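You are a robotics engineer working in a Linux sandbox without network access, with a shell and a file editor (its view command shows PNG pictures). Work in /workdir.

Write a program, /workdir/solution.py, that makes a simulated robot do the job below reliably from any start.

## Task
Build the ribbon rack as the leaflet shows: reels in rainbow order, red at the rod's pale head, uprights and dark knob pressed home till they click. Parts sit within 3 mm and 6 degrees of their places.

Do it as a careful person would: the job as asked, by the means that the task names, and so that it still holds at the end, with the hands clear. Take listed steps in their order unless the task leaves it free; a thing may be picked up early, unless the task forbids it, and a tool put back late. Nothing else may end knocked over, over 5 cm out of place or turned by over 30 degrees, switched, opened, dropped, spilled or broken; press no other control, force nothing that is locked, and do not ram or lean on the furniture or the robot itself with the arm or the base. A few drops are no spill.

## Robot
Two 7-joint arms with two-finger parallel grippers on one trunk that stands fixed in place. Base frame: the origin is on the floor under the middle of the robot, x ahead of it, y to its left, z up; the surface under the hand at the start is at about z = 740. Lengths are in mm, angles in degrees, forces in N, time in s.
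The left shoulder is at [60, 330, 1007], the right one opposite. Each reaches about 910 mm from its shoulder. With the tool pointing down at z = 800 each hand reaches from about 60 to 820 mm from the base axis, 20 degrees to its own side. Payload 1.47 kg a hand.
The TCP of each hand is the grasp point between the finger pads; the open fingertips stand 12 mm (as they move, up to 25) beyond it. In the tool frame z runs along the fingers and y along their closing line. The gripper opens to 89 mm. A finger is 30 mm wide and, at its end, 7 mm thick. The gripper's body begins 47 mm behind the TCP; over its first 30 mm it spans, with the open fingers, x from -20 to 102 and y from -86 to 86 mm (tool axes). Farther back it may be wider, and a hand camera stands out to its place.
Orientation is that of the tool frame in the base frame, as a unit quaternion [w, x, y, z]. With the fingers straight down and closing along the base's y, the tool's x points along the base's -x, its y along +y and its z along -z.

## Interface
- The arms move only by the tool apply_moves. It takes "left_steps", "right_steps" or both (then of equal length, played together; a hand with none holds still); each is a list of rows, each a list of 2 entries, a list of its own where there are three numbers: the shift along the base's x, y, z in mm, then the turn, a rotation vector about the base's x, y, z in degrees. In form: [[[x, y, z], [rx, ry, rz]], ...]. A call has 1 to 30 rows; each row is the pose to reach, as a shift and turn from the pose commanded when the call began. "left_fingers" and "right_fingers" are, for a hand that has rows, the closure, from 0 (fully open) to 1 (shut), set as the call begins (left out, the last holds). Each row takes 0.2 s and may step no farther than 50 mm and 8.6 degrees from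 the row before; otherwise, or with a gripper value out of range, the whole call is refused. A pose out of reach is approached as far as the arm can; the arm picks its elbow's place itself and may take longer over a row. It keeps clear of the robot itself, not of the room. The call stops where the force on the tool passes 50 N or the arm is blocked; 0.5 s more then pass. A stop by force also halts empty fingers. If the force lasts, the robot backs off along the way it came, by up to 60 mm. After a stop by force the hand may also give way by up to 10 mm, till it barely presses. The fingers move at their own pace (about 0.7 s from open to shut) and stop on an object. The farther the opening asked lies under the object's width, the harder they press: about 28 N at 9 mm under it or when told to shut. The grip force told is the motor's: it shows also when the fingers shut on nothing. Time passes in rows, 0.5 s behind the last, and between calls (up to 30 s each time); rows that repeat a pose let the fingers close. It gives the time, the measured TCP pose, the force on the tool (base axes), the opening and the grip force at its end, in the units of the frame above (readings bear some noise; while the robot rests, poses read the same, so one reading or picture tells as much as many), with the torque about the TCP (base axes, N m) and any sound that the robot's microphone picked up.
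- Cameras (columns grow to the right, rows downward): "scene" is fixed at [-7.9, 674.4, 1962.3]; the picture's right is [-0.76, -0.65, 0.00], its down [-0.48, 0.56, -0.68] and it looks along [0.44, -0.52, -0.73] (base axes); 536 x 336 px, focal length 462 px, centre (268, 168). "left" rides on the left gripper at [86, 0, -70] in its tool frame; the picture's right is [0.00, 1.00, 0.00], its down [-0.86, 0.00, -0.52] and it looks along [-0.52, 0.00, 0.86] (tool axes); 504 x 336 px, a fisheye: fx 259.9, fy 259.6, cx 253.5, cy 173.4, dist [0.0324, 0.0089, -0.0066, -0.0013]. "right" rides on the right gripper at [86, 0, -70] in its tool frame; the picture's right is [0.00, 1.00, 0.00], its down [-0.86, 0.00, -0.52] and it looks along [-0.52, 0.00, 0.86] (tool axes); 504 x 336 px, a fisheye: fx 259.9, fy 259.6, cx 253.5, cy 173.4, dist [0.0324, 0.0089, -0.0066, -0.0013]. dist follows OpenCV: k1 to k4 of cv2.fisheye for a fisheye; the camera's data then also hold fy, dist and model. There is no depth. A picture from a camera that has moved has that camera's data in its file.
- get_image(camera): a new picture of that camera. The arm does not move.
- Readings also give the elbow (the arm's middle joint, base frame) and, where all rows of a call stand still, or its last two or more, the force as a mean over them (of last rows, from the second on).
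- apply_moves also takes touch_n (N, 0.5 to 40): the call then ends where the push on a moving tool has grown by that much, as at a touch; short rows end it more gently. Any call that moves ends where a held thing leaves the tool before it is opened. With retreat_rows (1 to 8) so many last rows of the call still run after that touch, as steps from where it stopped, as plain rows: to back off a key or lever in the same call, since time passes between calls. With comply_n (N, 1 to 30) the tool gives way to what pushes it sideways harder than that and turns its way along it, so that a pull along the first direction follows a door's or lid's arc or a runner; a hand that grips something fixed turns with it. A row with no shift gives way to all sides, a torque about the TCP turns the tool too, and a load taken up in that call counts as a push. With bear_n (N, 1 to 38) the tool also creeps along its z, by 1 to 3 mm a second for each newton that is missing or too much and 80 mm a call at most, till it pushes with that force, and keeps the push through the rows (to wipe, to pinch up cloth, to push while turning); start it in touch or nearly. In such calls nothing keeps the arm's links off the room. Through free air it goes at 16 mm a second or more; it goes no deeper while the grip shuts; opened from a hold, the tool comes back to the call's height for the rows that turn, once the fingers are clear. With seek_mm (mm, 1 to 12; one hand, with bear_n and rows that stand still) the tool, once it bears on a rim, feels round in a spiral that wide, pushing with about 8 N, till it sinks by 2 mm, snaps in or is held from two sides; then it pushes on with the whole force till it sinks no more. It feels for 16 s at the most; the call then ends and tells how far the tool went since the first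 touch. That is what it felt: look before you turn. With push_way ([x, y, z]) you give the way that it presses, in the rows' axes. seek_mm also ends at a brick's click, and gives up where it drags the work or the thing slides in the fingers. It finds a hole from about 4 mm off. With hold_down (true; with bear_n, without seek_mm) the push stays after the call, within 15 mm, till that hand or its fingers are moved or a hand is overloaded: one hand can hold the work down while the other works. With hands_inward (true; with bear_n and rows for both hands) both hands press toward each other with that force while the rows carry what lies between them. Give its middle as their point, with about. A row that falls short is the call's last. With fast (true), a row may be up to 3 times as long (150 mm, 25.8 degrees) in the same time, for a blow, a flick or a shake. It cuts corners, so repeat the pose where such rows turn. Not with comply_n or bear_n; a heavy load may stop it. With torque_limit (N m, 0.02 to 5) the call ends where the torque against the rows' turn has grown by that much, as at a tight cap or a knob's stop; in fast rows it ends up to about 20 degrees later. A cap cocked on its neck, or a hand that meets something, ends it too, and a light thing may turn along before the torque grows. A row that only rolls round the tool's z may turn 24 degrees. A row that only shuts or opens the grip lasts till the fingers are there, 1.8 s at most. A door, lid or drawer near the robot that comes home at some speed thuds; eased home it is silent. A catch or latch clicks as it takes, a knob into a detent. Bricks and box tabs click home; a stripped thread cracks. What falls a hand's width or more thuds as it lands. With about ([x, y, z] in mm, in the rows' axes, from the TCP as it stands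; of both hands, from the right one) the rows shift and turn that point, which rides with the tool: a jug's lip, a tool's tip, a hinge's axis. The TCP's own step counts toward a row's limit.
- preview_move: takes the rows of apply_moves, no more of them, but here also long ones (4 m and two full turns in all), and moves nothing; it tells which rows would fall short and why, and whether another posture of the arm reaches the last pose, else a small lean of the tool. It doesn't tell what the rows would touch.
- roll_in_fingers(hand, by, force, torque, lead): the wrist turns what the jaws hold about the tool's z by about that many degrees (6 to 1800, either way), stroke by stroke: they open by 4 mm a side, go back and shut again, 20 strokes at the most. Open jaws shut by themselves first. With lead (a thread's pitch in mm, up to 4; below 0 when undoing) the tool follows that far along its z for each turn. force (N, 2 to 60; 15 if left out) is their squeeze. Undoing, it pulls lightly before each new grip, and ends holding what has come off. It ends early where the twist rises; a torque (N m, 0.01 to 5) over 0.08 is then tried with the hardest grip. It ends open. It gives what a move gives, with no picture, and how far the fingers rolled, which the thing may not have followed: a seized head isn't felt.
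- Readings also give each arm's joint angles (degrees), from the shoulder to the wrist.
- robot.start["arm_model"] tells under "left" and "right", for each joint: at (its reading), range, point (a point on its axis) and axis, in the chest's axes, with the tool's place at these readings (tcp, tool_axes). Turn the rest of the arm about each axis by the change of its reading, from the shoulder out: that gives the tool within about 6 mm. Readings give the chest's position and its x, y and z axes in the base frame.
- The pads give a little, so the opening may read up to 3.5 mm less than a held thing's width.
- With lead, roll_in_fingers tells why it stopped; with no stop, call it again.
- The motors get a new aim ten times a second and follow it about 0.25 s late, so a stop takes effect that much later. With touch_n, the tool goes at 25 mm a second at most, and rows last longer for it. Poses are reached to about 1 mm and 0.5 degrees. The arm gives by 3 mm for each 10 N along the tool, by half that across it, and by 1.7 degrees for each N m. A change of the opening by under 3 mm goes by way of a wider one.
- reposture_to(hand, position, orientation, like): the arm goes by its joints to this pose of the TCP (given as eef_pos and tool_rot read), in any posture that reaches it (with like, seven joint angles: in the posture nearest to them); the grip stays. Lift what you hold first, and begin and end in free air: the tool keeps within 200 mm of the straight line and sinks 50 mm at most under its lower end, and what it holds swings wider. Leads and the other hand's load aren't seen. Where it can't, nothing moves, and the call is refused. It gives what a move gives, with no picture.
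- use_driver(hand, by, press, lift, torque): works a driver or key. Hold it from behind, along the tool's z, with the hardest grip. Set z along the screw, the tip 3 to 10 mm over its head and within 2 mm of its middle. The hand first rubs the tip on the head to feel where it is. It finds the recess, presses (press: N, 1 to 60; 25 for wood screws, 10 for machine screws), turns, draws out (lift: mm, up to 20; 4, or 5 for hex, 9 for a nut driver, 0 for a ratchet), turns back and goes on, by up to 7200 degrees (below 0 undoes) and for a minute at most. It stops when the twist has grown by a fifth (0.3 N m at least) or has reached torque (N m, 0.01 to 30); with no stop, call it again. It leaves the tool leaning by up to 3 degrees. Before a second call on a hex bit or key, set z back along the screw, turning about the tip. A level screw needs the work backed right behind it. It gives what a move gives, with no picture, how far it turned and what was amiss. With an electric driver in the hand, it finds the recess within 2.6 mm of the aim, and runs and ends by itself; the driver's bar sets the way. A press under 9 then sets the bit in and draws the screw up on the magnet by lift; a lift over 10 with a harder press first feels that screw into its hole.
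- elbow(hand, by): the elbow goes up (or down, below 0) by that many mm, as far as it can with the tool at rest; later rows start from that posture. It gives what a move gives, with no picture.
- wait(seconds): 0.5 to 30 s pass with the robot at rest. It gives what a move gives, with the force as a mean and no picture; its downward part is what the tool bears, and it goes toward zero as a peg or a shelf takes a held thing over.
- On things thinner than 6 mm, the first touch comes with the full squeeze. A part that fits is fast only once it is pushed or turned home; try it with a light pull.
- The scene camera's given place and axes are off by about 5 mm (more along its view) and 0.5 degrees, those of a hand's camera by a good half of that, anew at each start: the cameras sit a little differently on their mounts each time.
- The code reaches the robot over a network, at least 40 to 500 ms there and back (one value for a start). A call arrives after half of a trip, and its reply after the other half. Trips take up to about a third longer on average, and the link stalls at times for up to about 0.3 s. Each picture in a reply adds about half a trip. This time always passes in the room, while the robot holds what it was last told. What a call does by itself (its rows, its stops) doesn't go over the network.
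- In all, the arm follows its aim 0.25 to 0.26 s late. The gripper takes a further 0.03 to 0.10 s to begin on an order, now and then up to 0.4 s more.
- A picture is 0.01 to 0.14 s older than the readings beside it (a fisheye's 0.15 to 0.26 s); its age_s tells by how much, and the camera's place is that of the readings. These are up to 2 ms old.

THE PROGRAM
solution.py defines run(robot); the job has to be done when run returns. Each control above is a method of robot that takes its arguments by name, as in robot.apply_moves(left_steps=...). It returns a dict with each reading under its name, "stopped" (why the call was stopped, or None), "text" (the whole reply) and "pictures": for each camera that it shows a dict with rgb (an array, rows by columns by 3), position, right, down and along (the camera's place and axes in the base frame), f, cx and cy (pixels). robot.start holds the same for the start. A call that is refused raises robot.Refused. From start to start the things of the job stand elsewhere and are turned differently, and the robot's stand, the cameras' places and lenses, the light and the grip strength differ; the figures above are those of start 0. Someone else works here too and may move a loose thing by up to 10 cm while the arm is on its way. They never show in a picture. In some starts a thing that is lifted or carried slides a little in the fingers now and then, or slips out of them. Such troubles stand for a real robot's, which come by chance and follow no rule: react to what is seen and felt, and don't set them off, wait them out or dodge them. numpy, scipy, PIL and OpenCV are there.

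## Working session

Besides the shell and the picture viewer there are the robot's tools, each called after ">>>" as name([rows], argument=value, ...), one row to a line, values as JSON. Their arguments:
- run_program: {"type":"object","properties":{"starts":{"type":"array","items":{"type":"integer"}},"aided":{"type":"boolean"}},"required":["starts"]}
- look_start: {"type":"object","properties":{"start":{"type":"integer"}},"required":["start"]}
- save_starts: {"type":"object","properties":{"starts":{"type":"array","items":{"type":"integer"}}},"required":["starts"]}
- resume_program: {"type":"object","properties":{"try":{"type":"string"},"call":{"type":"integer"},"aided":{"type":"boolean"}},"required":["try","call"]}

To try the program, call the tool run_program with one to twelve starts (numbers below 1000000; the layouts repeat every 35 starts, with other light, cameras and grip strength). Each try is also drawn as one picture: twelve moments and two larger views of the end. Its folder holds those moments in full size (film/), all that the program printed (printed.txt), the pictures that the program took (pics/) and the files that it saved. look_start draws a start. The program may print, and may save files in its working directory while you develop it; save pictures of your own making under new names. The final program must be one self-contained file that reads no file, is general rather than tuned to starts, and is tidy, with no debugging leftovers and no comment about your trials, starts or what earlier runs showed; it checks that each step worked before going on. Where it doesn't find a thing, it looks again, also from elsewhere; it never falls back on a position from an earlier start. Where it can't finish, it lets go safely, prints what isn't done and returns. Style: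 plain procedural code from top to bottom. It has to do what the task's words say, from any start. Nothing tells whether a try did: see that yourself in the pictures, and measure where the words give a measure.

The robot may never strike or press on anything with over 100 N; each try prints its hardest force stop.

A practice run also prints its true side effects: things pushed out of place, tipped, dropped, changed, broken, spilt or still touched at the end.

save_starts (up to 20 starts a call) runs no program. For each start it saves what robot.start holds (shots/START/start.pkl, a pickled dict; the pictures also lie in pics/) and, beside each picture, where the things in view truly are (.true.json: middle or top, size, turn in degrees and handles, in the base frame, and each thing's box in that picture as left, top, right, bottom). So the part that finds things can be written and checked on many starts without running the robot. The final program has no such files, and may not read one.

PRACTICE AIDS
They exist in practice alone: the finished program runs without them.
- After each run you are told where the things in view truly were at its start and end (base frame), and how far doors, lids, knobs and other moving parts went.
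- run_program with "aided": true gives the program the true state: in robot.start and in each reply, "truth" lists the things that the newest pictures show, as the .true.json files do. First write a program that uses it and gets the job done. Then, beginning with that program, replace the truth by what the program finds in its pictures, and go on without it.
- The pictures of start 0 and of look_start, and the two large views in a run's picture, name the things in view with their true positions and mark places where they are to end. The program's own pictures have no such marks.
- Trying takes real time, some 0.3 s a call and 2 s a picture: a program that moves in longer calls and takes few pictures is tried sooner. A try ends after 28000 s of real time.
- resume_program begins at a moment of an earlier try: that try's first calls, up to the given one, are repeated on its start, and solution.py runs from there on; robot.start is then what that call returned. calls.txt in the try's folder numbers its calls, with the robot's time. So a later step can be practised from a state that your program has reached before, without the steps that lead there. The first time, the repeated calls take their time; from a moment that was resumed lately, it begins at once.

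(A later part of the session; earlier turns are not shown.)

>>> run_program(starts=[35,36,37,38,40,43,44,45,47,51,54,55], aided=true)

```text
start 35: the program ran to its end; ended at 584 s after 374 calls; force stops 0; side effects: none; picture: runs/019_start35/film.png
truly, at the start (base frame, mm): ribbon rack base middle [710.0, -48.0, 769.0], turned -91.0 degrees; ribbon rod middle [601.0, 164.0, 774.0], turned -1.0 degrees; red ribbon reel middle [670.0, -384.0, 761.0], turned 25.0 degrees; orange ribbon reel middle [522.0, -63.0, 761.0], turned -123.0 degrees; yellow ribbon reel middle [747.0, -211.0, 761.0], turned 11.0 degrees; green ribbon reel middle [516.0, -260.0, 761.0], turned 27.0 degrees; blue ribbon reel middle [749.0, -414.0, 760.0], turned -177.0 degrees; purple ribbon reel middle [670.0, -257.0, 761.0], turned 7.0 degrees; walnut upright middle [772.0, 230.0, 790.0], turned -91.0 degrees; walnut upright middle [772.0, 174.0, 790.0], turned -91.0 degrees; walnut end knob middle [617.0, -158.0, 758.0], turned -52.0 degrees; rod cradle middle [602.0, 173.0, 762.0], turned -91.0 degrees; grey project board middle [670.0, -48.0, 744.0], turned -91.0 degrees; upright holder middle [772.0, 202.0, 758.0], turned -91.0 degrees
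truly, at the end (base frame, mm): ribbon rack base middle [712.0, -43.0, 769.0], turned -91.0 degrees; ribbon rod middle [712.0, -39.0, 808.0], turned -1.0 degrees; red ribbon reel middle [713.0, 21.0, 808.0], turned -1.0 degrees; orange ribbon reel middle [713.0, -4.0, 808.0], turned 179.0 degrees; yellow ribbon reel middle [712.0, -29.0, 808.0], turned 179.0 degrees; green ribbon reel middle [712.0, -55.0, 808.0], turned -1.0 degrees; blue ribbon reel middle [711.0, -81.0, 808.0], turned 179.0 degrees; purple ribbon reel middle [711.0, -107.0, 808.0], turned -1.0 degrees; walnut upright middle [713.0, 42.0, 792.0], turned -91.0 degrees; walnut upright middle [711.0, -128.0, 792.0], turned -91.0 degrees; walnut end knob middle [711.0, -144.0, 808.0], turned -1.0 degrees; rod cradle middle [601.0, 173.0, 762.0], turned -91.0 degrees
The ribbon rack is built.

start 36: the program ran to its end; ended at 656 s after 409 calls; force stops 0; side effects: none; picture: runs/019_start36/film.png
truly, at the start (base frame, mm): ribbon rack base middle [681.0, 93.0, 769.0], turned -75.0 degrees; ribbon rod middle [552.0, 261.0, 774.0], turned 0.0 degrees; red ribbon reel middle [586.0, -247.0, 761.0], turned 175.0 degrees; orange ribbon reel middle [438.0, 29.0, 757.0], turned -118.0 degrees; yellow ribbon reel middle [710.0, -128.0, 761.0], turned -166.0 degrees; green ribbon reel middle [472.0, -173.0, 761.0], turned -89.0 degrees; blue ribbon reel middle [762.0, -234.0, 761.0], turned -173.0 degrees; purple ribbon reel middle [632.0, -168.0, 761.0], turned -178.0 degrees; walnut upright middle [723.0, 328.0, 790.0], turned -90.0 degrees; walnut upright middle [723.0, 272.0, 790.0], turned -90.0 degrees; walnut end knob middle [522.0, -28.0, 758.0], turned 98.0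 degrees; pink baby t-shirt middle [677.0, -446.0, 773.0]; rod cradle middle [553.0, 270.0, 762.0], turned -90.0 degrees; grey project board middle [623.0, 50.0, 744.0], turned -90.0 degrees; upright holder middle [723.0, 300.0, 758.0], turned -90.0 degrees
truly, at the end (base frame, mm): ribbon rack base middle [684.0, 97.0, 769.0], turned -75.0 degrees; ribbon rod middle [683.0, 100.0, 808.0], turned 15.0 degrees; red ribbon reel middle [667.0, 161.0, 808.0], turned -165.0 degrees; orange ribbon reel middle [674.0, 136.0, 808.0], turned -165.0 degrees; yellow ribbon reel middle [680.0, 111.0, 808.0], turned -165.0 degrees; green ribbon reel middle [687.0, 86.0, 808.0], turned -165.0 degrees; blue ribbon reel middle [694.0, 59.0, 808.0], turned -165.0 degrees; purple ribbon reel middle [701.0, 34.0, 808.0], turned -165.0 degrees; walnut upright middle [662.0, 179.0, 792.0], turned -75.0 degrees; walnut upright middle [705.0, 15.0, 792.0], turned -75.0 degrees; walnut end knob middle [710.0, -1.0, 808.0], turned -165.0 degrees; rod cradle middle [553.0, 270.0, 762.0], turned -90.0 degrees; pink baby t-shirt middle [677.0, -446.0, 773.0]
Trouble with the rod: the rod did not go all the way through
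The ribbon rack is built.

start 37: the program ran to its end; ended at 615 s after 367 calls; force stops 0; side effects: none; picture: runs/019_start37/film.png
truly, at the start (base frame, mm): ribbon rack base middle [685.0, 76.0, 769.0], turned -89.0 degrees; ribbon rod middle [552.0, 261.0, 774.0], turned 0.0 degrees; red ribbon reel middle [601.0, -266.0, 761.0], turned -76.0 degrees; orange ribbon reel middle [582.0, 0.0, 761.0], turned -91.0 degrees; yellow ribbon reel middle [723.0, -150.0, 761.0], turned -90.0 degrees; green ribbon reel middle [412.0, -154.0, 752.0], turned -39.0 degrees; blue ribbon reel middle [686.0, -277.0, 761.0], turned -36.0 degrees; purple ribbon reel middle [636.0, -117.0, 761.0], turned -131.0 degrees; walnut upright middle [723.0, 328.0, 790.0], turned -90.0 degrees; walnut upright middle [723.0, 272.0, 790.0], turned -90.0 degrees; walnut end knob middle [464.0, -19.0, 758.0], turned 54.0 degrees; yellow baby t-shirt middle [676.0, 555.0, 772.0]; grey project board middle [623.0, 50.0, 744.0], turned -90.0 degrees; pink baby t-shirt middle [677.0, -446.0, 773.0]
truly, at the end (base frame, mm): ribbon rack base middle [688.0, 79.0, 769.0], turned -88.0 degrees; ribbon rod middle [688.0, 83.0, 808.0], turned 2.0 degrees; red ribbon reel middle [686.0, 144.0, 808.0], turned -178.0 degrees; orange ribbon reel middle [687.0, 119.0, 808.0], turned -178.0 degrees; yellow ribbon reel middle [688.0, 94.0, 808.0], turned -178.0 degrees; green ribbon reel middle [689.0, 65.0, 808.0], turned 2.0 degrees; blue ribbon reel middle [690.0, 40.0, 808.0], turned 2.0 degrees; purple ribbon reel middle [691.0, 15.0, 808.0], turned -178.0 degrees; walnut upright middle [686.0, 164.0, 792.0], turned -88.0 degrees; walnut upright middle [691.0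, -6.0, 792.0], turned -88.0 degrees; walnut end knob middle [692.0, -21.0, 808.0], turned 2.0 degrees; rod cradle middle [552.0, 270.0, 762.0], turned -90.0 degrees; pink baby t-shirt middle [677.0, -446.0, 773.0]
Trouble with the rod: the rod did not go all the way through
The ribbon rack is built.

start 38: the program ran to its end; ended at 593 s after 356 calls; force stops 0; side effects: none; picture: runs/019_start38/film.png
truly, at the start (base frame, mm): ribbon rack base middle [663.0, -50.0, 769.0], turned -90.0 degrees; ribbon rod middle [552.0, 161.0, 774.0], turned 0.0 degrees; red ribbon reel middle [706.0, -433.0, 757.0], turned 131.0 degrees; orange ribbon reel middle [441.0, -139.0, 757.0], turned 84.0 degrees; yellow ribbon reel middle [723.0, -250.0, 761.0], turned -90.0 degrees; green ribbon reel middle [511.0, -328.0, 761.0], turned 116.0 degrees; blue ribbon reel middle [728.0, -350.0, 761.0], turned -90.0 degrees; purple ribbon reel middle [628.0, -240.0, 761.0], turned -90.0 degrees; walnut upright middle [723.0, 228.0, 790.0], turned -90.0 degrees; walnut upright middle [723.0, 172.0, 790.0], turned -90.0 degrees; walnut end knob middle [561.0, -198.0, 758.0], turned 16.0 degrees; rod cradle middle [553.0, 170.0, 762.0], turned -90.0 degrees; grey project board middle [623.0, -50.0, 744.0], turned -90.0 degrees; upright holder middle [723.0, 200.0, 758.0], turned -90.0 degrees; ribbon rack leaflet middle [899.0, -47.0, 873.0], turned -91.0 degrees; pink baby t-shirt middle [677.0, -546.0, 773.0]
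truly, at the end (base frame, mm): ribbon rack base middle [666.0, -46.0, 769.0], turned -90.0 degrees; ribbon rod middle [666.0, -42.0, 808.0], turned 0.0 degrees; red ribbon reel middle [666.0, 20.0, 808.0], turned 180.0 degrees; orange ribbon reel middle [666.0, -8.0, 808.0], turned -180.0 degrees; yellow ribbon reel middle [666.0, -33.0, 808.0], turned -180.0 degrees; green ribbon reel middle [666.0, -58.0, 808.0], turned -180.0 degrees; blue ribbon reel middle [666.0, -86.0, 808.0], turned -180.0 degrees; purple ribbon reel middle [666.0, -111.0, 808.0], turned -180.0 degrees; walnut upright middle [666.0, 39.0, 792.0], turned -90.0 degrees; walnut upright middle [666.0, -131.0, 792.0], turned -90.0 degrees; walnut end knob middle [666.0, -146.0, 808.0], turned 0.0 degrees; rod cradle middle [551.0, 170.0, 762.0], turned -90.0 degrees; yellow baby t-shirt middle [676.0, 455.0, 772.0]
The ribbon rack is built.

start 40: the program ran to its end; ended at 581 s after 379 calls; force stops 0; side effects: none; picture: runs/019_start40/film.png
truly, at the start (base frame, mm): ribbon rack base middle [659.0, 28.0, 769.0], turned 5.0 degrees; ribbon rod middle [552.0, 311.0, 774.0], turned 0.0 degrees; red ribbon reel middle [636.0, -246.0, 761.0], turned -90.0 degrees; orange ribbon reel middle [471.0, 64.0, 761.0], turned 101.0 degrees; yellow ribbon reel middle [723.0, -100.0, 761.0], turned -90.0 degrees; green ribbon reel middle [456.0, -157.0, 760.0], turned 149.0 degrees; blue ribbon reel middle [741.0, -172.0, 761.0], turned 8.0 degrees; purple ribbon reel middle [644.0, -93.0, 761.0], turned -66.0 degrees; walnut upright middle [723.0, 378.0, 790.0], turned -90.0 degrees; walnut upright middle [723.0, 322.0, 790.0], turned -90.0 degrees; walnut end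 knob middle [497.0, -26.0, 758.0], turned 26.0 degrees; rod cradle middle [553.0, 320.0, 762.0], turned -90.0 degrees; grey project board middle [623.0, 100.0, 744.0], turned -90.0 degrees; upright holder middle [723.0, 350.0, 758.0], turned -90.0 degrees
truly, at the end (base frame, mm): ribbon rack base middle [645.0, 100.0, 769.0], turned -90.0 degrees; ribbon rod middle [645.0, 104.0, 808.0], turned 0.0 degrees; red ribbon reel middle [645.0, 165.0, 808.0], turned -180.0 degrees; orange ribbon reel middle [645.0, 140.0, 808.0], turned 0.0 degrees; yellow ribbon reel middle [645.0, 115.0, 808.0], turned -180.0 degrees; green ribbon reel middle [645.0, 86.0, 808.0], turned 0.0 degrees; blue ribbon reel middle [645.0, 61.0, 808.0], turned 0.0 degrees; purple ribbon reel middle [645.0, 36.0, 808.0], turned -180.0 degrees; walnut upright middle [645.0, 185.0, 792.0], turned -90.0 degrees; walnut upright middle [645.0, 15.0, 792.0], turned -90.0 degrees; walnut end knob middle [645.0, 0.0, 808.0], turned 0.0 degrees; rod cradle middle [551.0, 320.0, 762.0], turned -90.0 degrees; pink baby t-shirt middle [677.0, -397.0, 773.0]
The ribbon rack is built.

start 43: the program ran to its end; ended at 626 s after 346 calls; force stops 0; side effects: none; picture: runs/019_start43/film.png
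truly, at the start (base frame, mm): ribbon rack base middle [663.0, 50.0, 769.0], turned -90.0 degrees; ribbon rod middle [552.0, 261.0, 774.0], turned 0.0 degrees; red ribbon reel middle [592.0, -231.0, 761.0], turned -50.0 degrees; orange ribbon reel middle [538.0, 10.0, 761.0], turned -90.0 degrees; yellow ribbon reel middle [723.0, -150.0, 761.0], turned -90.0 degrees; green ribbon reel middle [444.0, -153.0, 758.0], turned -148.0 degrees; blue ribbon reel middle [718.0, -272.0, 761.0], turned 27.0 degrees; purple ribbon reel middle [607.0, -136.0, 761.0], turned 118.0 degrees; walnut upright middle [723.0, 328.0, 790.0], turned -90.0 degrees; walnut upright middle [723.0, 272.0, 790.0], turned -90.0 degrees; walnut end knob middle [496.0, -62.0, 758.0], turned -173.0 degrees; rod cradle middle [553.0, 270.0, 762.0], turned -90.0 degrees; grey project board middle [623.0, 50.0, 744.0], turned -90.0 degrees
truly, at the end (base frame, mm): ribbon rack base middle [664.0, 51.0, 769.0], turned -90.0 degrees; ribbon rod middle [552.0, 261.0, 774.0], turned 0.0 degrees; red ribbon reel middle [664.0, 117.0, 807.0], turned -180.0 degrees; orange ribbon reel middle [663.0, 92.0, 807.0], turned -180.0 degrees; yellow ribbon reel middle [664.0, 67.0, 807.0], turned -180.0 degrees; green ribbon reel middle [664.0, 42.0, 808.0], turned 0.0 degrees; blue ribbon reel middle [664.0, 17.0, 808.0], turned 0.0 degrees; purple ribbon reel middle [664.0, -12.0, 807.0], turned 0.0 degrees; walnut upright middle [664.0, 136.0, 792.0], turned -90.0 degrees; walnut upright middle [664.0, -34.0, 792.0], turned -90.0 degrees; walnut end knob middle [496.0, -62.0, 758.0], turned -173.0 degrees; rod cradle middle [553.0, 270.0, 762.0], turned -90.0 degrees; pink baby t-shirt middle [677.0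, -446.0, 773.0]
Trouble with the rod: the rod is not where it was
Trouble with the rod: no hand can take the rod where it lies
Trouble with the rod: the rod is nowhere to be seen
Trouble with the rod: the rod is nowhere to be seen
Trouble with the rod: the rod is nowhere to be seen
Not done: start_rod (rod), push_rod_home (rod), fit_knob (knob), spread_reels (base), check_rack (base); the rod is nowhere to be seen.

start 44: the program ran to its end; ended at 653 s after 383 calls; force stops 0; side effects: none; picture: runs/019_start44/film.png
truly, at the start (base frame, mm): ribbon rack base middle [445.0, 246.0, 766.0], turned 89.0 degrees; ribbon rod middle [552.0, 261.0, 774.0], turned 0.0 degrees; red ribbon reel middle [609.0, -271.0, 761.0], turned -91.0 degrees; orange ribbon reel middle [565.0, 24.0, 761.0], turned 75.0 degrees; yellow ribbon reel middle [727.0, -112.0, 761.0], turned 76.0 degrees; green ribbon reel middle [524.0, -202.0, 761.0], turned 31.0 degrees; blue ribbon reel middle [767.0, -293.0, 761.0], turned -113.0 degrees; purple ribbon reel middle [628.0, -140.0, 761.0], turned -90.0 degrees; walnut upright middle [723.0, 328.0, 790.0], turned -90.0 degrees; walnut upright middle [723.0, 272.0, 790.0], turned -90.0 degrees; walnut end knob middle [499.0, -54.0, 758.0], turned -131.0 degrees; rod cradle middle [553.0, 270.0, 762.0], turned -90.0 degrees; grey project board middle [623.0, 50.0, 744.0], turned -90.0 degrees; upright holder middle [723.0, 300.0, 758.0], turned -90.0 degrees
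truly, at the end (base frame, mm): ribbon rack base middle [685.0, 74.0, 769.0], turned 90.0 degrees; ribbon rod middle [686.0, 78.0, 808.0], turned 0.0 degrees; red ribbon reel middle [686.0, 140.0, 808.0], turned 180.0 degrees; orange ribbon reel middle [686.0, 113.0, 808.0], turned 0.0 degrees; yellow ribbon reel middle [686.0, 87.0, 808.0], turned 180.0 degrees; green ribbon reel middle [685.0, 60.0, 808.0], turned 0.0 degrees; blue ribbon reel middle [685.0, 35.0, 808.0], turned 180.0 degrees; purple ribbon reel middle [685.0, 10.0, 808.0], turned 180.0 degrees; walnut upright middle [686.0, 159.0, 792.0], turned -90.0 degrees; walnut upright middle [685.0, -11.0, 792.0], turned -90.0 degrees; walnut end knob middle [685.0, -27.0, 808.0], turned 180.0 degrees; rod cradle middle [553.0, 270.0, 762.0], turned -90.0 degrees; pink baby t-shirt middle [677.0, -446.0, 773.0]
The ribbon rack is built.

start 45: the program ran to its end; ended at 568 s after 369 calls; force stops 0; side effects: none; picture: runs/019_start45/film.png
truly, at the start (base frame, mm): ribbon rack base middle [663.0, 50.0, 769.0], turned -90.0 degrees; ribbon rod middle [552.0, 261.0, 774.0], turned 0.0 degrees; red ribbon reel middle [626.0, -345.0, 752.0], turned 90.0 degrees; orange ribbon reel middle [572.0, 5.0, 761.0], turned 12.0 degrees; yellow ribbon reel middle [719.0, -136.0, 761.0], turned 38.0 degrees; green ribbon reel middle [509.0, -228.0, 761.0], turned -133.0 degrees; blue ribbon reel middle [800.0, -296.0, 758.0], turned -44.0 degrees; purple ribbon reel middle [628.0, -140.0, 761.0], turned -90.0 degrees; walnut upright middle [723.0, 328.0, 790.0], turned -90.0 degrees; walnut upright middle [723.0, 272.0, 790.0], turned -90.0 degrees; walnut end knob middle [560.0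, -64.0, 758.0], turned 56.0 degrees; rod cradle middle [553.0, 270.0, 762.0], turned -90.0 degrees; grey project board middle [623.0, 50.0, 744.0], turned -90.0 degrees; upright holder middle [723.0, 300.0, 758.0], turned -90.0 degrees; pink baby t-shirt middle [677.0, -446.0, 773.0]
truly, at the end (base frame, mm): ribbon rack base middle [665.0, 55.0, 769.0], turned -90.0 degrees; ribbon rod middle [665.0, 60.0, 808.0], turned 0.0 degrees; red ribbon reel middle [665.0, 120.0, 808.0], turned 0.0 degrees; orange ribbon reel middle [665.0, 95.0, 808.0], turned 0.0 degrees; yellow ribbon reel middle [665.0, 70.0, 808.0], turned -180.0 degrees; green ribbon reel middle [666.0, 42.0, 808.0], turned -180.0 degrees; blue ribbon reel middle [666.0, 17.0, 808.0], turned 0.0 degrees; purple ribbon reel middle [666.0, -8.0, 808.0], turned -180.0 degrees; walnut upright middle [665.0, 140.0, 792.0], turned -90.0 degrees; walnut upright middle [666.0, -30.0, 792.0], turned -90.0 degrees; walnut end knob middle [666.0, -45.0, 808.0], turned 0.0 degrees; rod cradle middle [551.0, 270.0, 762.0], turned -90.0 degrees; pink baby t-shirt middle [677.0, -446.0, 773.0]
The ribbon rack is built.

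start 47: the program ran to its end; ended at 606 s after 347 calls; force stops 0; side effects: none; picture: runs/019_start47/film.png
truly, at the start (base frame, mm): ribbon rack base middle [663.0, 50.0, 769.0], turned -90.0 degrees; ribbon rod middle [552.0, 261.0, 774.0], turned 0.0 degrees; red ribbon reel middle [591.0, -327.0, 758.0], turned -140.0 degrees; orange ribbon reel middle [574.0, 6.0, 761.0], turned -84.0 degrees; yellow ribbon reel middle [723.0, -150.0, 761.0], turned -90.0 degrees; green ribbon reel middle [455.0, -207.0, 760.0], turned 133.0 degrees; blue ribbon reel middle [676.0, -275.0, 761.0], turned 9.0 degrees; purple ribbon reel middle [631.0, -120.0, 761.0], turned -73.0 degrees; walnut upright middle [723.0, 328.0, 790.0], turned -90.0 degrees; walnut upright middle [723.0, 272.0, 790.0], turned -90.0 degrees; walnut end knob middle [472.0, -76.0, 758.0], turned 122.0 degrees; rod cradle middle [553.0, 270.0, 762.0], turned -90.0 degrees; grey project board middle [623.0, 50.0, 744.0], turned -90.0 degrees; upright holder middle [723.0, 300.0, 758.0], turned -90.0 degrees
truly, at the end (base frame, mm): ribbon rack base middle [667.0, 56.0, 769.0], turned -90.0 degrees; ribbon rod middle [667.0, 60.0, 808.0], turned 0.0 degrees; red ribbon reel middle [667.0, 122.0, 808.0], turned 180.0 degrees; orange ribbon reel middle [667.0, 97.0, 808.0], turned 180.0 degrees; yellow ribbon reel middle [667.0, 70.0, 808.0], turned 180.0 degrees; green ribbon reel middle [667.0, 42.0, 808.0], turned 180.0 degrees; blue ribbon reel middle [667.0, 17.0, 808.0], turned 0.0 degrees; purple ribbon reel middle [667.0, -8.0, 808.0], turned 0.0 degrees; walnut upright middle [667.0, 141.0, 792.0], turned -90.0 degrees; walnut upright middle [667.0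, -29.0, 792.0], turned -90.0 degrees; walnut end knob middle [666.0, -45.0, 808.0], turned 180.0 degrees; rod cradle middle [553.0, 270.0, 762.0], turned -90.0 degrees; pink baby t-shirt middle [677.0, -446.0, 773.0]
The ribbon rack is built.

start 51: the program ran to its end; ended at 612 s after 366 calls; force stops 0; side effects: none; picture: runs/019_start51/film.png
truly, at the start (base frame, mm): ribbon rack base middle [707.0, 96.0, 769.0], turned 77.0 degrees; ribbon rod middle [552.0, 311.0, 774.0], turned 0.0 degrees; red ribbon reel middle [581.0, -267.0, 760.0], turned 111.0 degrees; orange ribbon reel middle [521.0, 52.0, 761.0], turned 176.0 degrees; yellow ribbon reel middle [709.0, -121.0, 761.0], turned -64.0 degrees; green ribbon reel middle [483.0, -135.0, 761.0], turned -121.0 degrees; blue ribbon reel middle [736.0, -253.0, 761.0], turned 71.0 degrees; purple ribbon reel middle [628.0, -90.0, 761.0], turned -90.0 degrees; walnut upright middle [723.0, 378.0, 790.0], turned -90.0 degrees; walnut upright middle [723.0, 322.0, 790.0], turned -90.0 degrees; walnut end knob middle [468.0, -54.0, 758.0], turned -7.0 degrees; rod cradle middle [553.0, 320.0, 762.0], turned -90.0 degrees; grey project board middle [623.0, 100.0, 744.0], turned -90.0 degrees; pink baby t-shirt middle [677.0, -396.0, 773.0]
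truly, at the end (base frame, mm): ribbon rack base middle [712.0, 102.0, 769.0], turned 78.0 degrees; ribbon rod middle [712.0, 105.0, 808.0], turned -12.0 degrees; red ribbon reel middle [726.0, 166.0, 808.0], turned 168.0 degrees; orange ribbon reel middle [720.0, 141.0, 808.0], turned 168.0 degrees; yellow ribbon reel middle [715.0, 117.0, 808.0], turned 168.0 degrees; green ribbon reel middle [709.0, 88.0, 808.0], turned 168.0 degrees; blue ribbon reel middle [703.0, 63.0, 808.0], turned -12.0 degrees; purple ribbon reel middle [698.0, 39.0, 808.0], turned 168.0 degrees; walnut upright middle [730.0, 185.0, 792.0], turned -102.0 degrees; walnut upright middle [694.0, 19.0, 792.0], turned -102.0 degrees; walnut end knob middle [690.0, 3.0, 808.0], turned -12.0 degrees; rod cradle middle [553.0, 320.0, 762.0], turned -90.0 degrees; pink baby t-shirt middle [677.0, -396.0, 773.0]
The ribbon rack is built.

start 54: the program ran to its end; ended at 623 s after 352 calls; force stops 0; side effects: none; picture: runs/019_start54/film.png
truly, at the start (base frame, mm): ribbon rack base middle [663.0, 50.0, 769.0], turned -90.0 degrees; ribbon rod middle [552.0, 261.0, 774.0], turned 0.0 degrees; red ribbon reel middle [618.0, -289.0, 761.0], turned -172.0 degrees; orange ribbon reel middle [566.0, 22.0, 761.0], turned -118.0 degrees; yellow ribbon reel middle [705.0, -150.0, 761.0], turned -13.0 degrees; green ribbon reel middle [518.0, -219.0, 761.0], turned -48.0 degrees; blue ribbon reel middle [772.0, -274.0, 761.0], turned 51.0 degrees; purple ribbon reel middle [628.0, -140.0, 761.0], turned -90.0 degrees; walnut upright middle [723.0, 328.0, 790.0], turned -90.0 degrees; walnut upright middle [723.0, 272.0, 790.0], turned -90.0 degrees; walnut end knob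 middle [567.0, -78.0, 758.0], turned 73.0 degrees; yellow baby t-shirt middle [676.0, 555.0, 772.0]
truly, at the end (base frame, mm): ribbon rack base middle [664.0, 56.0, 769.0], turned -89.0 degrees; ribbon rod middle [664.0, 59.0, 808.0], turned 1.0 degrees; red ribbon reel middle [664.0, 121.0, 808.0], turned -179.0 degrees; orange ribbon reel middle [664.0, 95.0, 808.0], turned -179.0 degrees; yellow ribbon reel middle [664.0, 70.0, 808.0], turned 1.0 degrees; green ribbon reel middle [665.0, 41.0, 808.0], turned 1.0 degrees; blue ribbon reel middle [665.0, 16.0, 808.0], turned 1.0 degrees; purple ribbon reel middle [665.0, -9.0, 808.0], turned -179.0 degrees; walnut upright middle [663.0, 141.0, 792.0], turned -90.0 degrees; walnut upright middle [665.0, -29.0, 792.0], turned -90.0 degrees; walnut end knob middle [666.0, -45.0, 808.0], turned 1.0 degrees; rod cradle middle [553.0, 270.0, 762.0], turned -90.0 degrees; pink baby t-shirt middle [677.0, -446.0, 773.0]
Trouble with the rod: the rod did not go all the way through
The ribbon rack is built.

start 55: the program ran to its end; ended at 588 s after 394 calls; force stops 0; side effects: none; picture: runs/019_start55/film.png
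truly, at the start (base frame, mm): ribbon rack base middle [640.0, 95.0, 769.0], turned 91.0 degrees; ribbon rod middle [552.0, 261.0, 774.0], turned 0.0 degrees; red ribbon reel middle [637.0, -301.0, 761.0], turned 164.0 degrees; orange ribbon reel middle [524.0, 35.0, 761.0], turned 160.0 degrees; yellow ribbon reel middle [710.0, -124.0, 761.0], turned 102.0 degrees; green ribbon reel middle [509.0, -202.0, 761.0], turned 57.0 degrees; blue ribbon reel middle [771.0, -235.0, 761.0], turned -161.0 degrees; purple ribbon reel middle [632.0, -154.0, 761.0], turned -176.0 degrees; walnut upright middle [723.0, 328.0, 790.0], turned -90.0 degrees; walnut upright middle [723.0, 272.0, 790.0], turned -90.0 degrees; walnut end knob middle [505.0, -53.0, 758.0], turned 135.0 degrees; rod cradle middle [553.0, 270.0, 762.0], turned -90.0 degrees; grey project board middle [623.0, 50.0, 744.0], turned -90.0 degrees; upright holder middle [723.0, 300.0, 758.0], turned -90.0 degrees; pink baby t-shirt middle [677.0, -446.0, 773.0]
truly, at the end (base frame, mm): ribbon rack base middle [643.0, 99.0, 769.0], turned 91.0 degrees; ribbon rod middle [643.0, 102.0, 808.0], turned 1.0 degrees; red ribbon reel middle [642.0, 163.0, 808.0], turned -179.0 degrees; orange ribbon reel middle [642.0, 138.0, 808.0], turned -179.0 degrees; yellow ribbon reel middle [643.0, 113.0, 808.0], turned 1.0 degrees; green ribbon reel middle [644.0, 85.0, 808.0], turned 1.0 degrees; blue ribbon reel middle [644.0, 59.0, 808.0], turned -179.0 degrees; purple ribbon reel middle [645.0, 34.0, 808.0], turned -179.0 degrees; walnut upright middle [641.0, 184.0, 792.0], turned -89.0 degrees; walnut upright middle [645.0, 14.0, 792.0], turned -89.0 degrees; walnut end knob middle [645.0, -2.0, 808.0], turned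 -179.0 degrees; rod cradle middle [552.0, 270.0, 762.0], turned -90.0 degrees; pink baby t-shirt middle [677.0, -446.0, 773.0]
Trouble with the rod: the rod did not go all the way through
The ribbon rack is built.
```

```bash
cd /workdir; ls runs/019_start43 | grep -v '^v[0-9]' | tr '\n' ' '; echo; grep -n -A14 'saved s09' runs/019_start43/log.txt | cut -c1-200; grep -E '^\[[0-9]+\] (rod|cradle) ' runs/019_start43/log.txt | head -3; for s in 35 36 37 38 40 44 45 47 51 54 55; do echo $s $(grep 'pushed to' runs/019_start$s/log.txt | cut -c1-75); done
```

```text
calls.txt film film.png log.txt pics printed.txt solution.py state_s00.pkl state_s01.pkl state_s02.pkl state_s03.pkl state_s04.pkl state_s05.pkl state_s06.pkl state_s07.pkl state_s08.pkl state_s09.pkl 
99:[249] == saved s09
100-[249] plan rod 12.8 left 10
101-[253] fit rod q 0.45 1 by [-1.38 -1.38 -0.62] [-0.01  0.   -0.  ]
102-[253] TROUBLE rod the rod is not where it was
103-[262] fit holder q 0.86 1 by [ 0.08  1.76 -0.63] [-0.06 -0.09 -0.11]
104-[262] fit cradle q 0.71 1 by [ 0.35 -0.32  0.38] [0.02 0.06 0.11]
105-[262] fit knob q 0.72 1 by [0.76 0.69 1.19] [ 0.02  0.01 -0.  ]
106-[262] fit rod q 0.37 1 by [-1.64 -0.2  -0.29] [-0.   -0.   -0.06]
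107-[267] fit holder q 0.85 1 by [ 0.06  0.03 -0.11] [-0.07 -0.08 -0.13]
108-[267] fit cradle q 0.70 1 by [-0.09 -0.13  0.05] [0.04 0.13 0.02]
109-[267] fit knob q 0.74 1 by [ 0.07  0.01 -0.05] [ 0.08  0.02 -0.  ]
110-[272] fit base q 0.87 1 by [0.63 0.36 0.32] [-0.05 -0.09  0.06]
111-[272] fit holder q 0.85 1 by [ 0.22 -0.08  0.03] [-0.    0.02 -0.15]
112-[272] fit cradle q 0.70 1 by [ 0.35 -0.62  0.55] [ 0.04  0.02 -0.06]
113-[272] fit knob q 0.73 1 by [ 0.06 -0.29  0.05] [ 0.06  0.   -0.  ]
[31] cradle [554.  271.7 748.2] x[0.002, 1.0, -0.0] z[0.0, 0.0, 1.0]
[31] rod [553.9 191.7 773.7] x[-0.002, -1.0, 0.0] z[0.0, 0.0, 1.0]
35 [298] pushed to 91.12857185335083 rod [90.87 0.15 59.35] rot[ 0. -0. -0.]
36 [288] pushed to 158.5536987588203 rod [154.76 -0.04 59.61] rot[-0. 0. [311] pushed to 93.26932001587257 rod [93.9 0.3 59.32] rot[-0. -0. -0.]
37 [274] pushed to 151.79627611046362 rod [144.66 0.24 59.73] rot[-0. 0. [297] pushed to 91.48948106543402 rod [89.82 0.43 59.32] rot[ 0. -0. 0.]
38 [281] pushed to 89.94236448197684 rod [89.42 -0.05 59.62] rot[ 0. -0. -0.]
40 [317] pushed to 91.2637954888371 rod [91.71 0.09 59.2 ] rot[-0. 0. -0.]
44 [315] pushed to 93.18832930468436 rod [92.59 0.32 59.34] rot[0. 0. 0.]
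45 [304] pushed to 91.25329971610611 rod [91.3 0.01 59.39] rot[ 0. -0. -0.]
47 [281] pushed to 92.01065057745151 rod [92.05 0.1 59.31] rot[-0. -0. -0.]
51 [297] pushed to 91.64427504116239 rod [90.49 0.02 59.08] rot[-0. 0. 0.]
54 [272] pushed to 153.30166805893558 rod [153.14 0.07 59.66] rot[0. 0.1 0 [295] pushed to 90.99910029558379 rod [91.77 -0.14 59.34] rot[ 0. 0. -0.]
55 [306] pushed to 152.13575742206513 rod [144.62 0.14 59.7 ] rot[0. 0. 0.] [329] pushed to 90.78090804229305 rod [90.38 0.15 59.14] rot[ 0. -0. -0.]
```

```bash
cd /workdir; cat tools/show.py; cat tools/tworld.py; cat tools/blob.py
```

```text
import sys; sys.path.insert(0,'/workdir/tools')
from off import *
import cv2,numpy as np
g=load()
d=sys.argv[1]
if d.isdigit(): d=glob.glob('/workdir/runs/%03d_*'%int(d))[0]
scale=float(sys.argv[2]); cols=int(sys.argv[3]); ov=int(sys.argv[4])
ims=[]
for n in sys.argv[5:]:
    v=one_view(g,'%s/v%03d.pkl'%(d,int(n)))
    im=overlay(g,v,v['rgb'],g['WORLD'].values() if ov else [],scale); cv2.putText(im,n,(5,20),0,.7,(0,255,255),2); ims.append(im)
while len(ims)%cols: ims.append(ims[0]*0)
cv2.imwrite('/workdir/v/a.png',np.vstack([np.hstack(ims[i:i+cols]) for i in range(0,len(ims),cols)]))
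import sys; sys.path.insert(0,'/workdir/tools')
from off import *
from truth import truth
import numpy as np
def tworld(g,s):
    G=type('G',(),g); f=Fake(s); g['connect'](f); W=g['WORLD']; pose,turn,X,Y,Z,thing=[g[k] for k in('pose','turn','X','Y','Z','thing')]
    T={t['name']:t for t in truth(s)}
    lf=T.get('ribbon rack leaflet'); b=T.get('grey project board')
    c=b['centre'] if b else [623,T['ribbon rack base']['centre'][1]]
    c0=c[1]
    g['set_room'](thing('board',pose((c[0],c[1],748.7))@turn(Z,90)))
    for n,t in T.items():
        c=t.get('centre'); yaw=t.get('yaw',0)
        if n=='ribbon rack base': W['base']=thing('base',pose((c[0],c[1],748.7))@turn(Z,yaw if np.sin(np.radians(yaw))>0 else yaw+180))
        elif n=='upright holder': W['holder']=thing('holder',pose((c[0],c[1],748.7))@turn(Z,yaw+180))
        elif n=='rod cradle': W['cradle']=thing('cradle',pose((c[0],c[1],748.7))@turn(Z,yaw+180))
        elif 'reel' in n: W[n.split()[0]]=thing('reel',pose(c)@turn(Y,90),n.split()[0])
        elif 'knob' in n: W['knob']=thing('knob',pose(c)@turn(Y,90))
        elif 'shirt' in n: W['heap '+n[:4]]={'kind':'heap','T':pose((c[0],c[1],740)),'colour':'any','solids':[g['block']((-110,110),(-110,110),(0,115))]}
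    u=np.array([t['centre'] for t in truth(s) if t['name']=='walnut upright']); u=u[u[:,1].argsort()]
    W['holder']=thing('holder',pose(np.r_[u.mean(0)[:2],748.7])@turn(Z,g['heading'](u[1]-u[0])))
    r=T['ribbon rod']
    if 'cradle' not in W: W['cradle']=thing('cradle',pose((r['centre'][0],r['centre'][1]+9,748.7))@turn(Z,90+r['yaw']))
    for sd in(1,-1):
        if not any(k.startswith('heap') and (W[k]['T'][1,3]-c0)*sd>0 for k in W): W['heap%d'%sd]={'kind':'heap','T':pose((677,c0+500*sd,740)),'colour':'any','solids':[g['block']((-110,110),(-110,110),(0,115))]}
    for k in [k for k in W if k.startswith('heap')]: del W[k]
    for k,w in pickle.load(open('/workdir/runs/015_start12/state_s00.pkl','rb'))['world'].items():
        if k.startswith('heap'): W[k]=dict(w,T=W['board']['T'])
    for n,t in T.items():
        k=n.split()[0] if 'reel' in n else 'knob' if 'knob' in n else None
        if k and t['tilt']>3:
            l=g['carry'](g['inverse'](W['board']['T']),t['centre']); ax=int(abs(abs(l[0])-360)>abs(abs(l[1])-160))
            W[k]['T']=pose(t['centre'],g['twist'](np.cross(Z,W['board']['T'][:3,ax]*np.sign(l[ax]))*t['tilt'])@W[k]['T'][:3,:3])
    if 'holder' in W:
        for name,x in(("upright 1",-28),("upright 2",28)): W[name]=dict(thing("upright",W["holder"]["T"]@pose((x,0,58))),on="holder")
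    if 'cradle' in W: W['rod']=dict(thing('rod',W['cradle']['T']@pose((80,0,25.5))),on='cradle')
    return T
# blob.py run what  -> src/blob.py ; what = view number or state tag
import sys,pickle,glob,zlib,base64
d=glob.glob('/workdir/runs/%03d_*'%int(sys.argv[1]))
d=d[0] if len(sys.argv)<4 else [x for x in d if x.endswith('start'+sys.argv[3])][0]
w=sys.argv[2]
st=pickle.load(open(d+'/v%03d.pkl'%int(w),'rb'))['state'] if w.isdigit() else pickle.load(open(d+'/state_%s.pkl'%w,'rb'))
st.setdefault('calls',int(w) if w.isdigit() else 0)
st['readings']={k:v for k,v in st['readings'].items() if k not in('truth','text')}
open('/workdir/src/blob.py','w').write('\nBLOB = %r\n'%base64.b64encode(zlib.compress(pickle.dumps(st))))
print(d.split('/')[-1],'call',st['calls'])
```

```bash
cd /workdir; for s in 36 37 54 55; do echo == $s; grep -B12 'TROUBLE rod' runs/019_start$s/log.txt | grep -v 'fit base' | cut -c1-260 | tail -8; grep 'reels \[' runs/019_start$s/log.txt | sed -n 6,7p; done; ls runs/019_start43/v0[0-3]* ; python3 tools/show.py runs/019_start43 1.6 2 1 253 262
```

```text
== 36
[272] thread rod [187.05   0.55  60.43] rot[0.1 0.  0.2] F[ 0.7  0.6 -1.2] T[0.07 0.   0.05] gap 10.1
[273] thread rod [176.27  -0.04  60.63] rot[ 0.1 -0.1  0. ] F[-0.2  0.7 -2.3] T[0.11 0.04 0.03] gap 10.1
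[275] == saved s10
[280] fit rod q 0.70 5 by [-0.94  2.45 -0.43] [ 0.02  0.   -0.17]
[283]    <283 apply_moves stopped in row 2 (left hand): the force on the tool changed by as much as was asked; the commanded pose now lies on the row's line, as far along as the tool got || 
[288] fit rod q 0.71 5 by [ 0.93 -3.29  0.11] [-0.03 -0.01 -0.21]
[288] pushed to 158.5536987588203 rod [154.76  -0.04  59.61] rot[-0.   0.  -0.2]
[288] TROUBLE rod the rod did not go all the way through
[236] reels [ 66.29  41.25  16.13  -9.61 -34.41] [0.8  0.86 0.72 0.84 0.84]
[354] reels [ 58.14  33.3    8.58 -15.58 -40.35 -65.35] [0.8  0.88 0.85 0.84 0.83 0.73]
== 37
[258] thread rod [184.49   0.79  60.56] rot[-0.  -0.2 -0. ] F[-0.1 -0.4 -0.6] T[ 0.05 -0.02 -0.02] gap 10.0
[259] thread rod [173.35   0.52  60.49] rot[-0.1 -0.1 -0. ] F[ 1.  -0.1 -1.1] T[ 0.05 -0.03 -0.01] gap 10.0
[261] == saved s10
[266] fit rod q 0.67 5 by [ 0.12  2.34 -0.4 ] [-0.01 -0.   -0.05]
[269]    <269 apply_moves stopped in row 2 (left hand): the force on the tool changed by as much as was asked; the commanded pose now lies on the row's line, as far along as the tool got || 
[274] fit rod q 0.66 5 by [-0.05 -6.9   0.23] [-0.01 -0.   -0.11]
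[274] pushed to 151.79627611046362 rod [144.66   0.24  59.73] rot[-0.   0.  -0.1]
[274] TROUBLE rod the rod did not go all the way through
[227] reels [ 65.6   40.76  15.29 -10.04 -34.83] [0.77 0.83 0.79 0.81 0.84]
[334] reels [ 60.08  35.21  10.42 -13.81 -38.49 -63.39] [0.83 0.9  0.86 0.85 0.84 0.72]
== 54
[256] thread rod [181.15  -0.06  60.08] rot[ 0.2 -0.2 -0.1] F[0.1 0.1 0.2] T[ 0.    0.03 -0.02] gap 9.9
[257] thread rod [170.13  -0.04  59.1 ] rot[ 0.1 -0.1  0. ] F[-0.5  0.9 -0.1] T[ 0.   -0.01  0.  ] gap 9.9
[259] == saved s10
[264] fit rod q 0.75 1 by [0.09 1.39 0.55] [-0.12 -0.    0.04]
[267]    <267 apply_moves stopped in row 2 (left hand): the force on the tool changed by as much as was asked; the commanded pose now lies on the row's line, as far along as the tool got || 
[272] fit rod q 0.72 1 by [-0.08  0.21  0.16] [-0.07 -0.    0.07]
[272] pushed to 153.30166805893558 rod [153.14   0.07  59.66] rot[0.  0.1 0.1]
[272] TROUBLE rod the rod did not go all the way through
[226] reels [ 65.91  41.11  15.97  -9.52 -34.2 ] [0.76 0.73 0.83 0.8  0.79]
[331] reels [ 59.13  34.12   9.56 -14.78 -39.57 -64.63] [0.8  0.87 0.88 0.86 0.86 0.79]
== 55
[290] thread rod [190.6    0.36  59.32] rot[ 0.2 -0.1 -0.1] F[ 0.1 -0.4  0.1] T[-0.02  0.02  0.  ] gap 10.0
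[291] thread rod [177.6   -0.65  60.64] rot[ 0.1 -0.2  0.1] F[ 0.   0.5 -1.2] T[ 0.13 -0.02  0.03] gap 10.0
[293] == saved s10
[298] fit rod q 0.74 1 by [-1.01  1.67 -0.61] [-0.03 -0.    0.04]
[301]    <301 apply_moves stopped in row 2 (left hand): the force on the tool changed by as much as was asked; the commanded pose now lies on the row's line, as far along as the tool got || 
[306] fit rod q 0.67 5 by [-0.05 -6.8   0.2 ] [-0.02 -0.    0.02]
[306] pushed to 152.13575742206513 rod [144.62   0.14  59.7 ] rot[0. 0. 0.]
[306] TROUBLE rod the rod did not go all the way through
[252] reels [ 66.67  41.79  16.79  -8.83 -34.17] [0.74 0.85 0.75 0.81 0.81]
[372] reels [ 59.86  34.6   10.09 -14.43 -39.37 -64.66] [0.8  0.84 0.85 0.87 0.87 0.77]
runs/019_start43/v004.pkl
runs/019_start43/v005.pkl
runs/019_start43/v009.pkl
runs/019_start43/v012.pkl
runs/019_start43/v015.pkl
runs/019_start43/v018.pkl
runs/019_start43/v022.pkl
runs/019_start43/v025.pkl
runs/019_start43/v028.pkl
runs/019_start43/v031.pkl
runs/019_start43/v036.pkl
```

View /workdir/v/a.png

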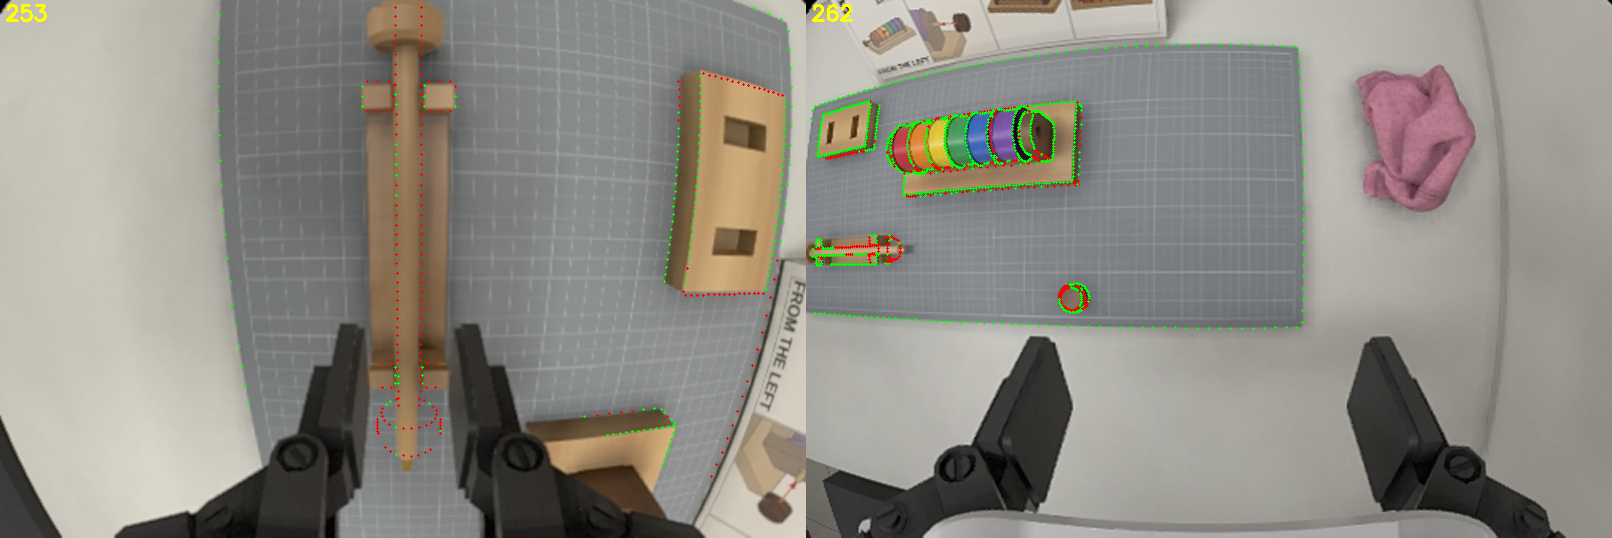

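```bash
cd /workdir; grep -h TROUBLE runs/01[68]_*/log.txt | cut -d']' -f2 | sort | uniq -c; cat tools/off.py | head -60
```

```text
      1  TROUBLE base not all reels can be made out on the rod
      5  TROUBLE base the base is not where it was
      1  TROUBLE base the base left the fingers
      6  TROUBLE base the rod is not at its place
      2  TROUBLE purple the purple reel did not go down into the trough
      1  TROUBLE red the red is not where it was
      3  TROUBLE rod the rod did not go into the upright's hole
      1  TROUBLE rod the rod is not where it was
      1  TROUBLE rod the rod sticks in the reels
      3  TROUBLE upright 1 no hand can take the upright 1 where it lies
      1  TROUBLE upright 1 the base is not where it was
      1  TROUBLE upright 1 the left hand cannot reach where it has to go
      2  TROUBLE upright 1 the right hand cannot look at the rack
      1  TROUBLE upright 1 the upright 1 cannot be made out in the fingers
      3  TROUBLE upright 1 the upright 1 did not click into its slot
      2  TROUBLE upright 1 the upright 1 is not where it was
import pickle,glob,sys,os,time
def load(*extra):
    g={}
    src=''.join(open('/workdir/src/'+f).read() for f in ['a_shapes.py','b_vision.py','c_arm.py']+list(extra)+['dev.py'])
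    open('/tmp/off_src.py','w').write(src)
    exec(compile(src,'/tmp/off_src.py','exec'),g); return g
class Fake:
    class Refused(Exception): pass
    def __init__(s,n): s.start=pickle.load(open(f'/workdir/shots/{n}/start.pkl','rb'))
def overlay(g,view,rgb,items,scale=3):
    import cv2,numpy as np
    im=cv2.resize(rgb[:,:,::-1],None,fx=scale,fy=scale,interpolation=cv2.INTER_CUBIC); im=(255*(im/255.)**.75).astype(np.uint8)
    for it in items:
        if it['kind'] in('table','walls','leaflet','heap'): continue
        P,_,m,w=g['match_edges'](view,it,g['neighbours'](it),2)
        for u,a,b in zip(g['project'](view,P),m,w):
            cv2.circle(im,tuple(np.round((u+.5)*scale-.5).astype(int).tolist()),1+(scale>3),(0,255,0) if abs(a)<.7 and b>.3 else (0,0,255),-1)
    return im
def run_views(g,d):
    """views of a run, with the state of the first"""
    out=[]
    for f in sorted(glob.glob(d+'/v*.pkl')):
        p=pickle.load(open(f,'rb'))
        if not out:
            g['dev_load'](p['state']); g['ROBOT']['link']=None; g['ROBOT']['readings']=p['state']['readings']
        v=g['make_view'](p['hand'],p['picture'],p['hands'] if 'hands' in p else [{'T':p['tool'],'solids':g['finger_solids'](p['gap'])+g['hand_solids'](p['gap'])[:3]}]); v['rgb']=p['picture']['rgb']; v['id']=f[-7:-4]; v['p']=p
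        out.append(v)
    return out
def one_view(g,f,state=True):
    p=pickle.load(open(f,'rb'))
    if state:
        g['dev_load'](p['state']); g['ROBOT']['link']=None; g['ROBOT']['readings']=p['state']['readings']
    v=g['make_view'](p['hand'],p['picture'],p['hands'] if 'hands' in p else [{'T':p['tool'],'solids':g['finger_solids'](p['gap'])+g['hand_solids'](p['gap'])[:3]}]); v['rgb']=p['picture']['rgb']; v['id']=f[-7:-4]; v['p']=p
    return v
```

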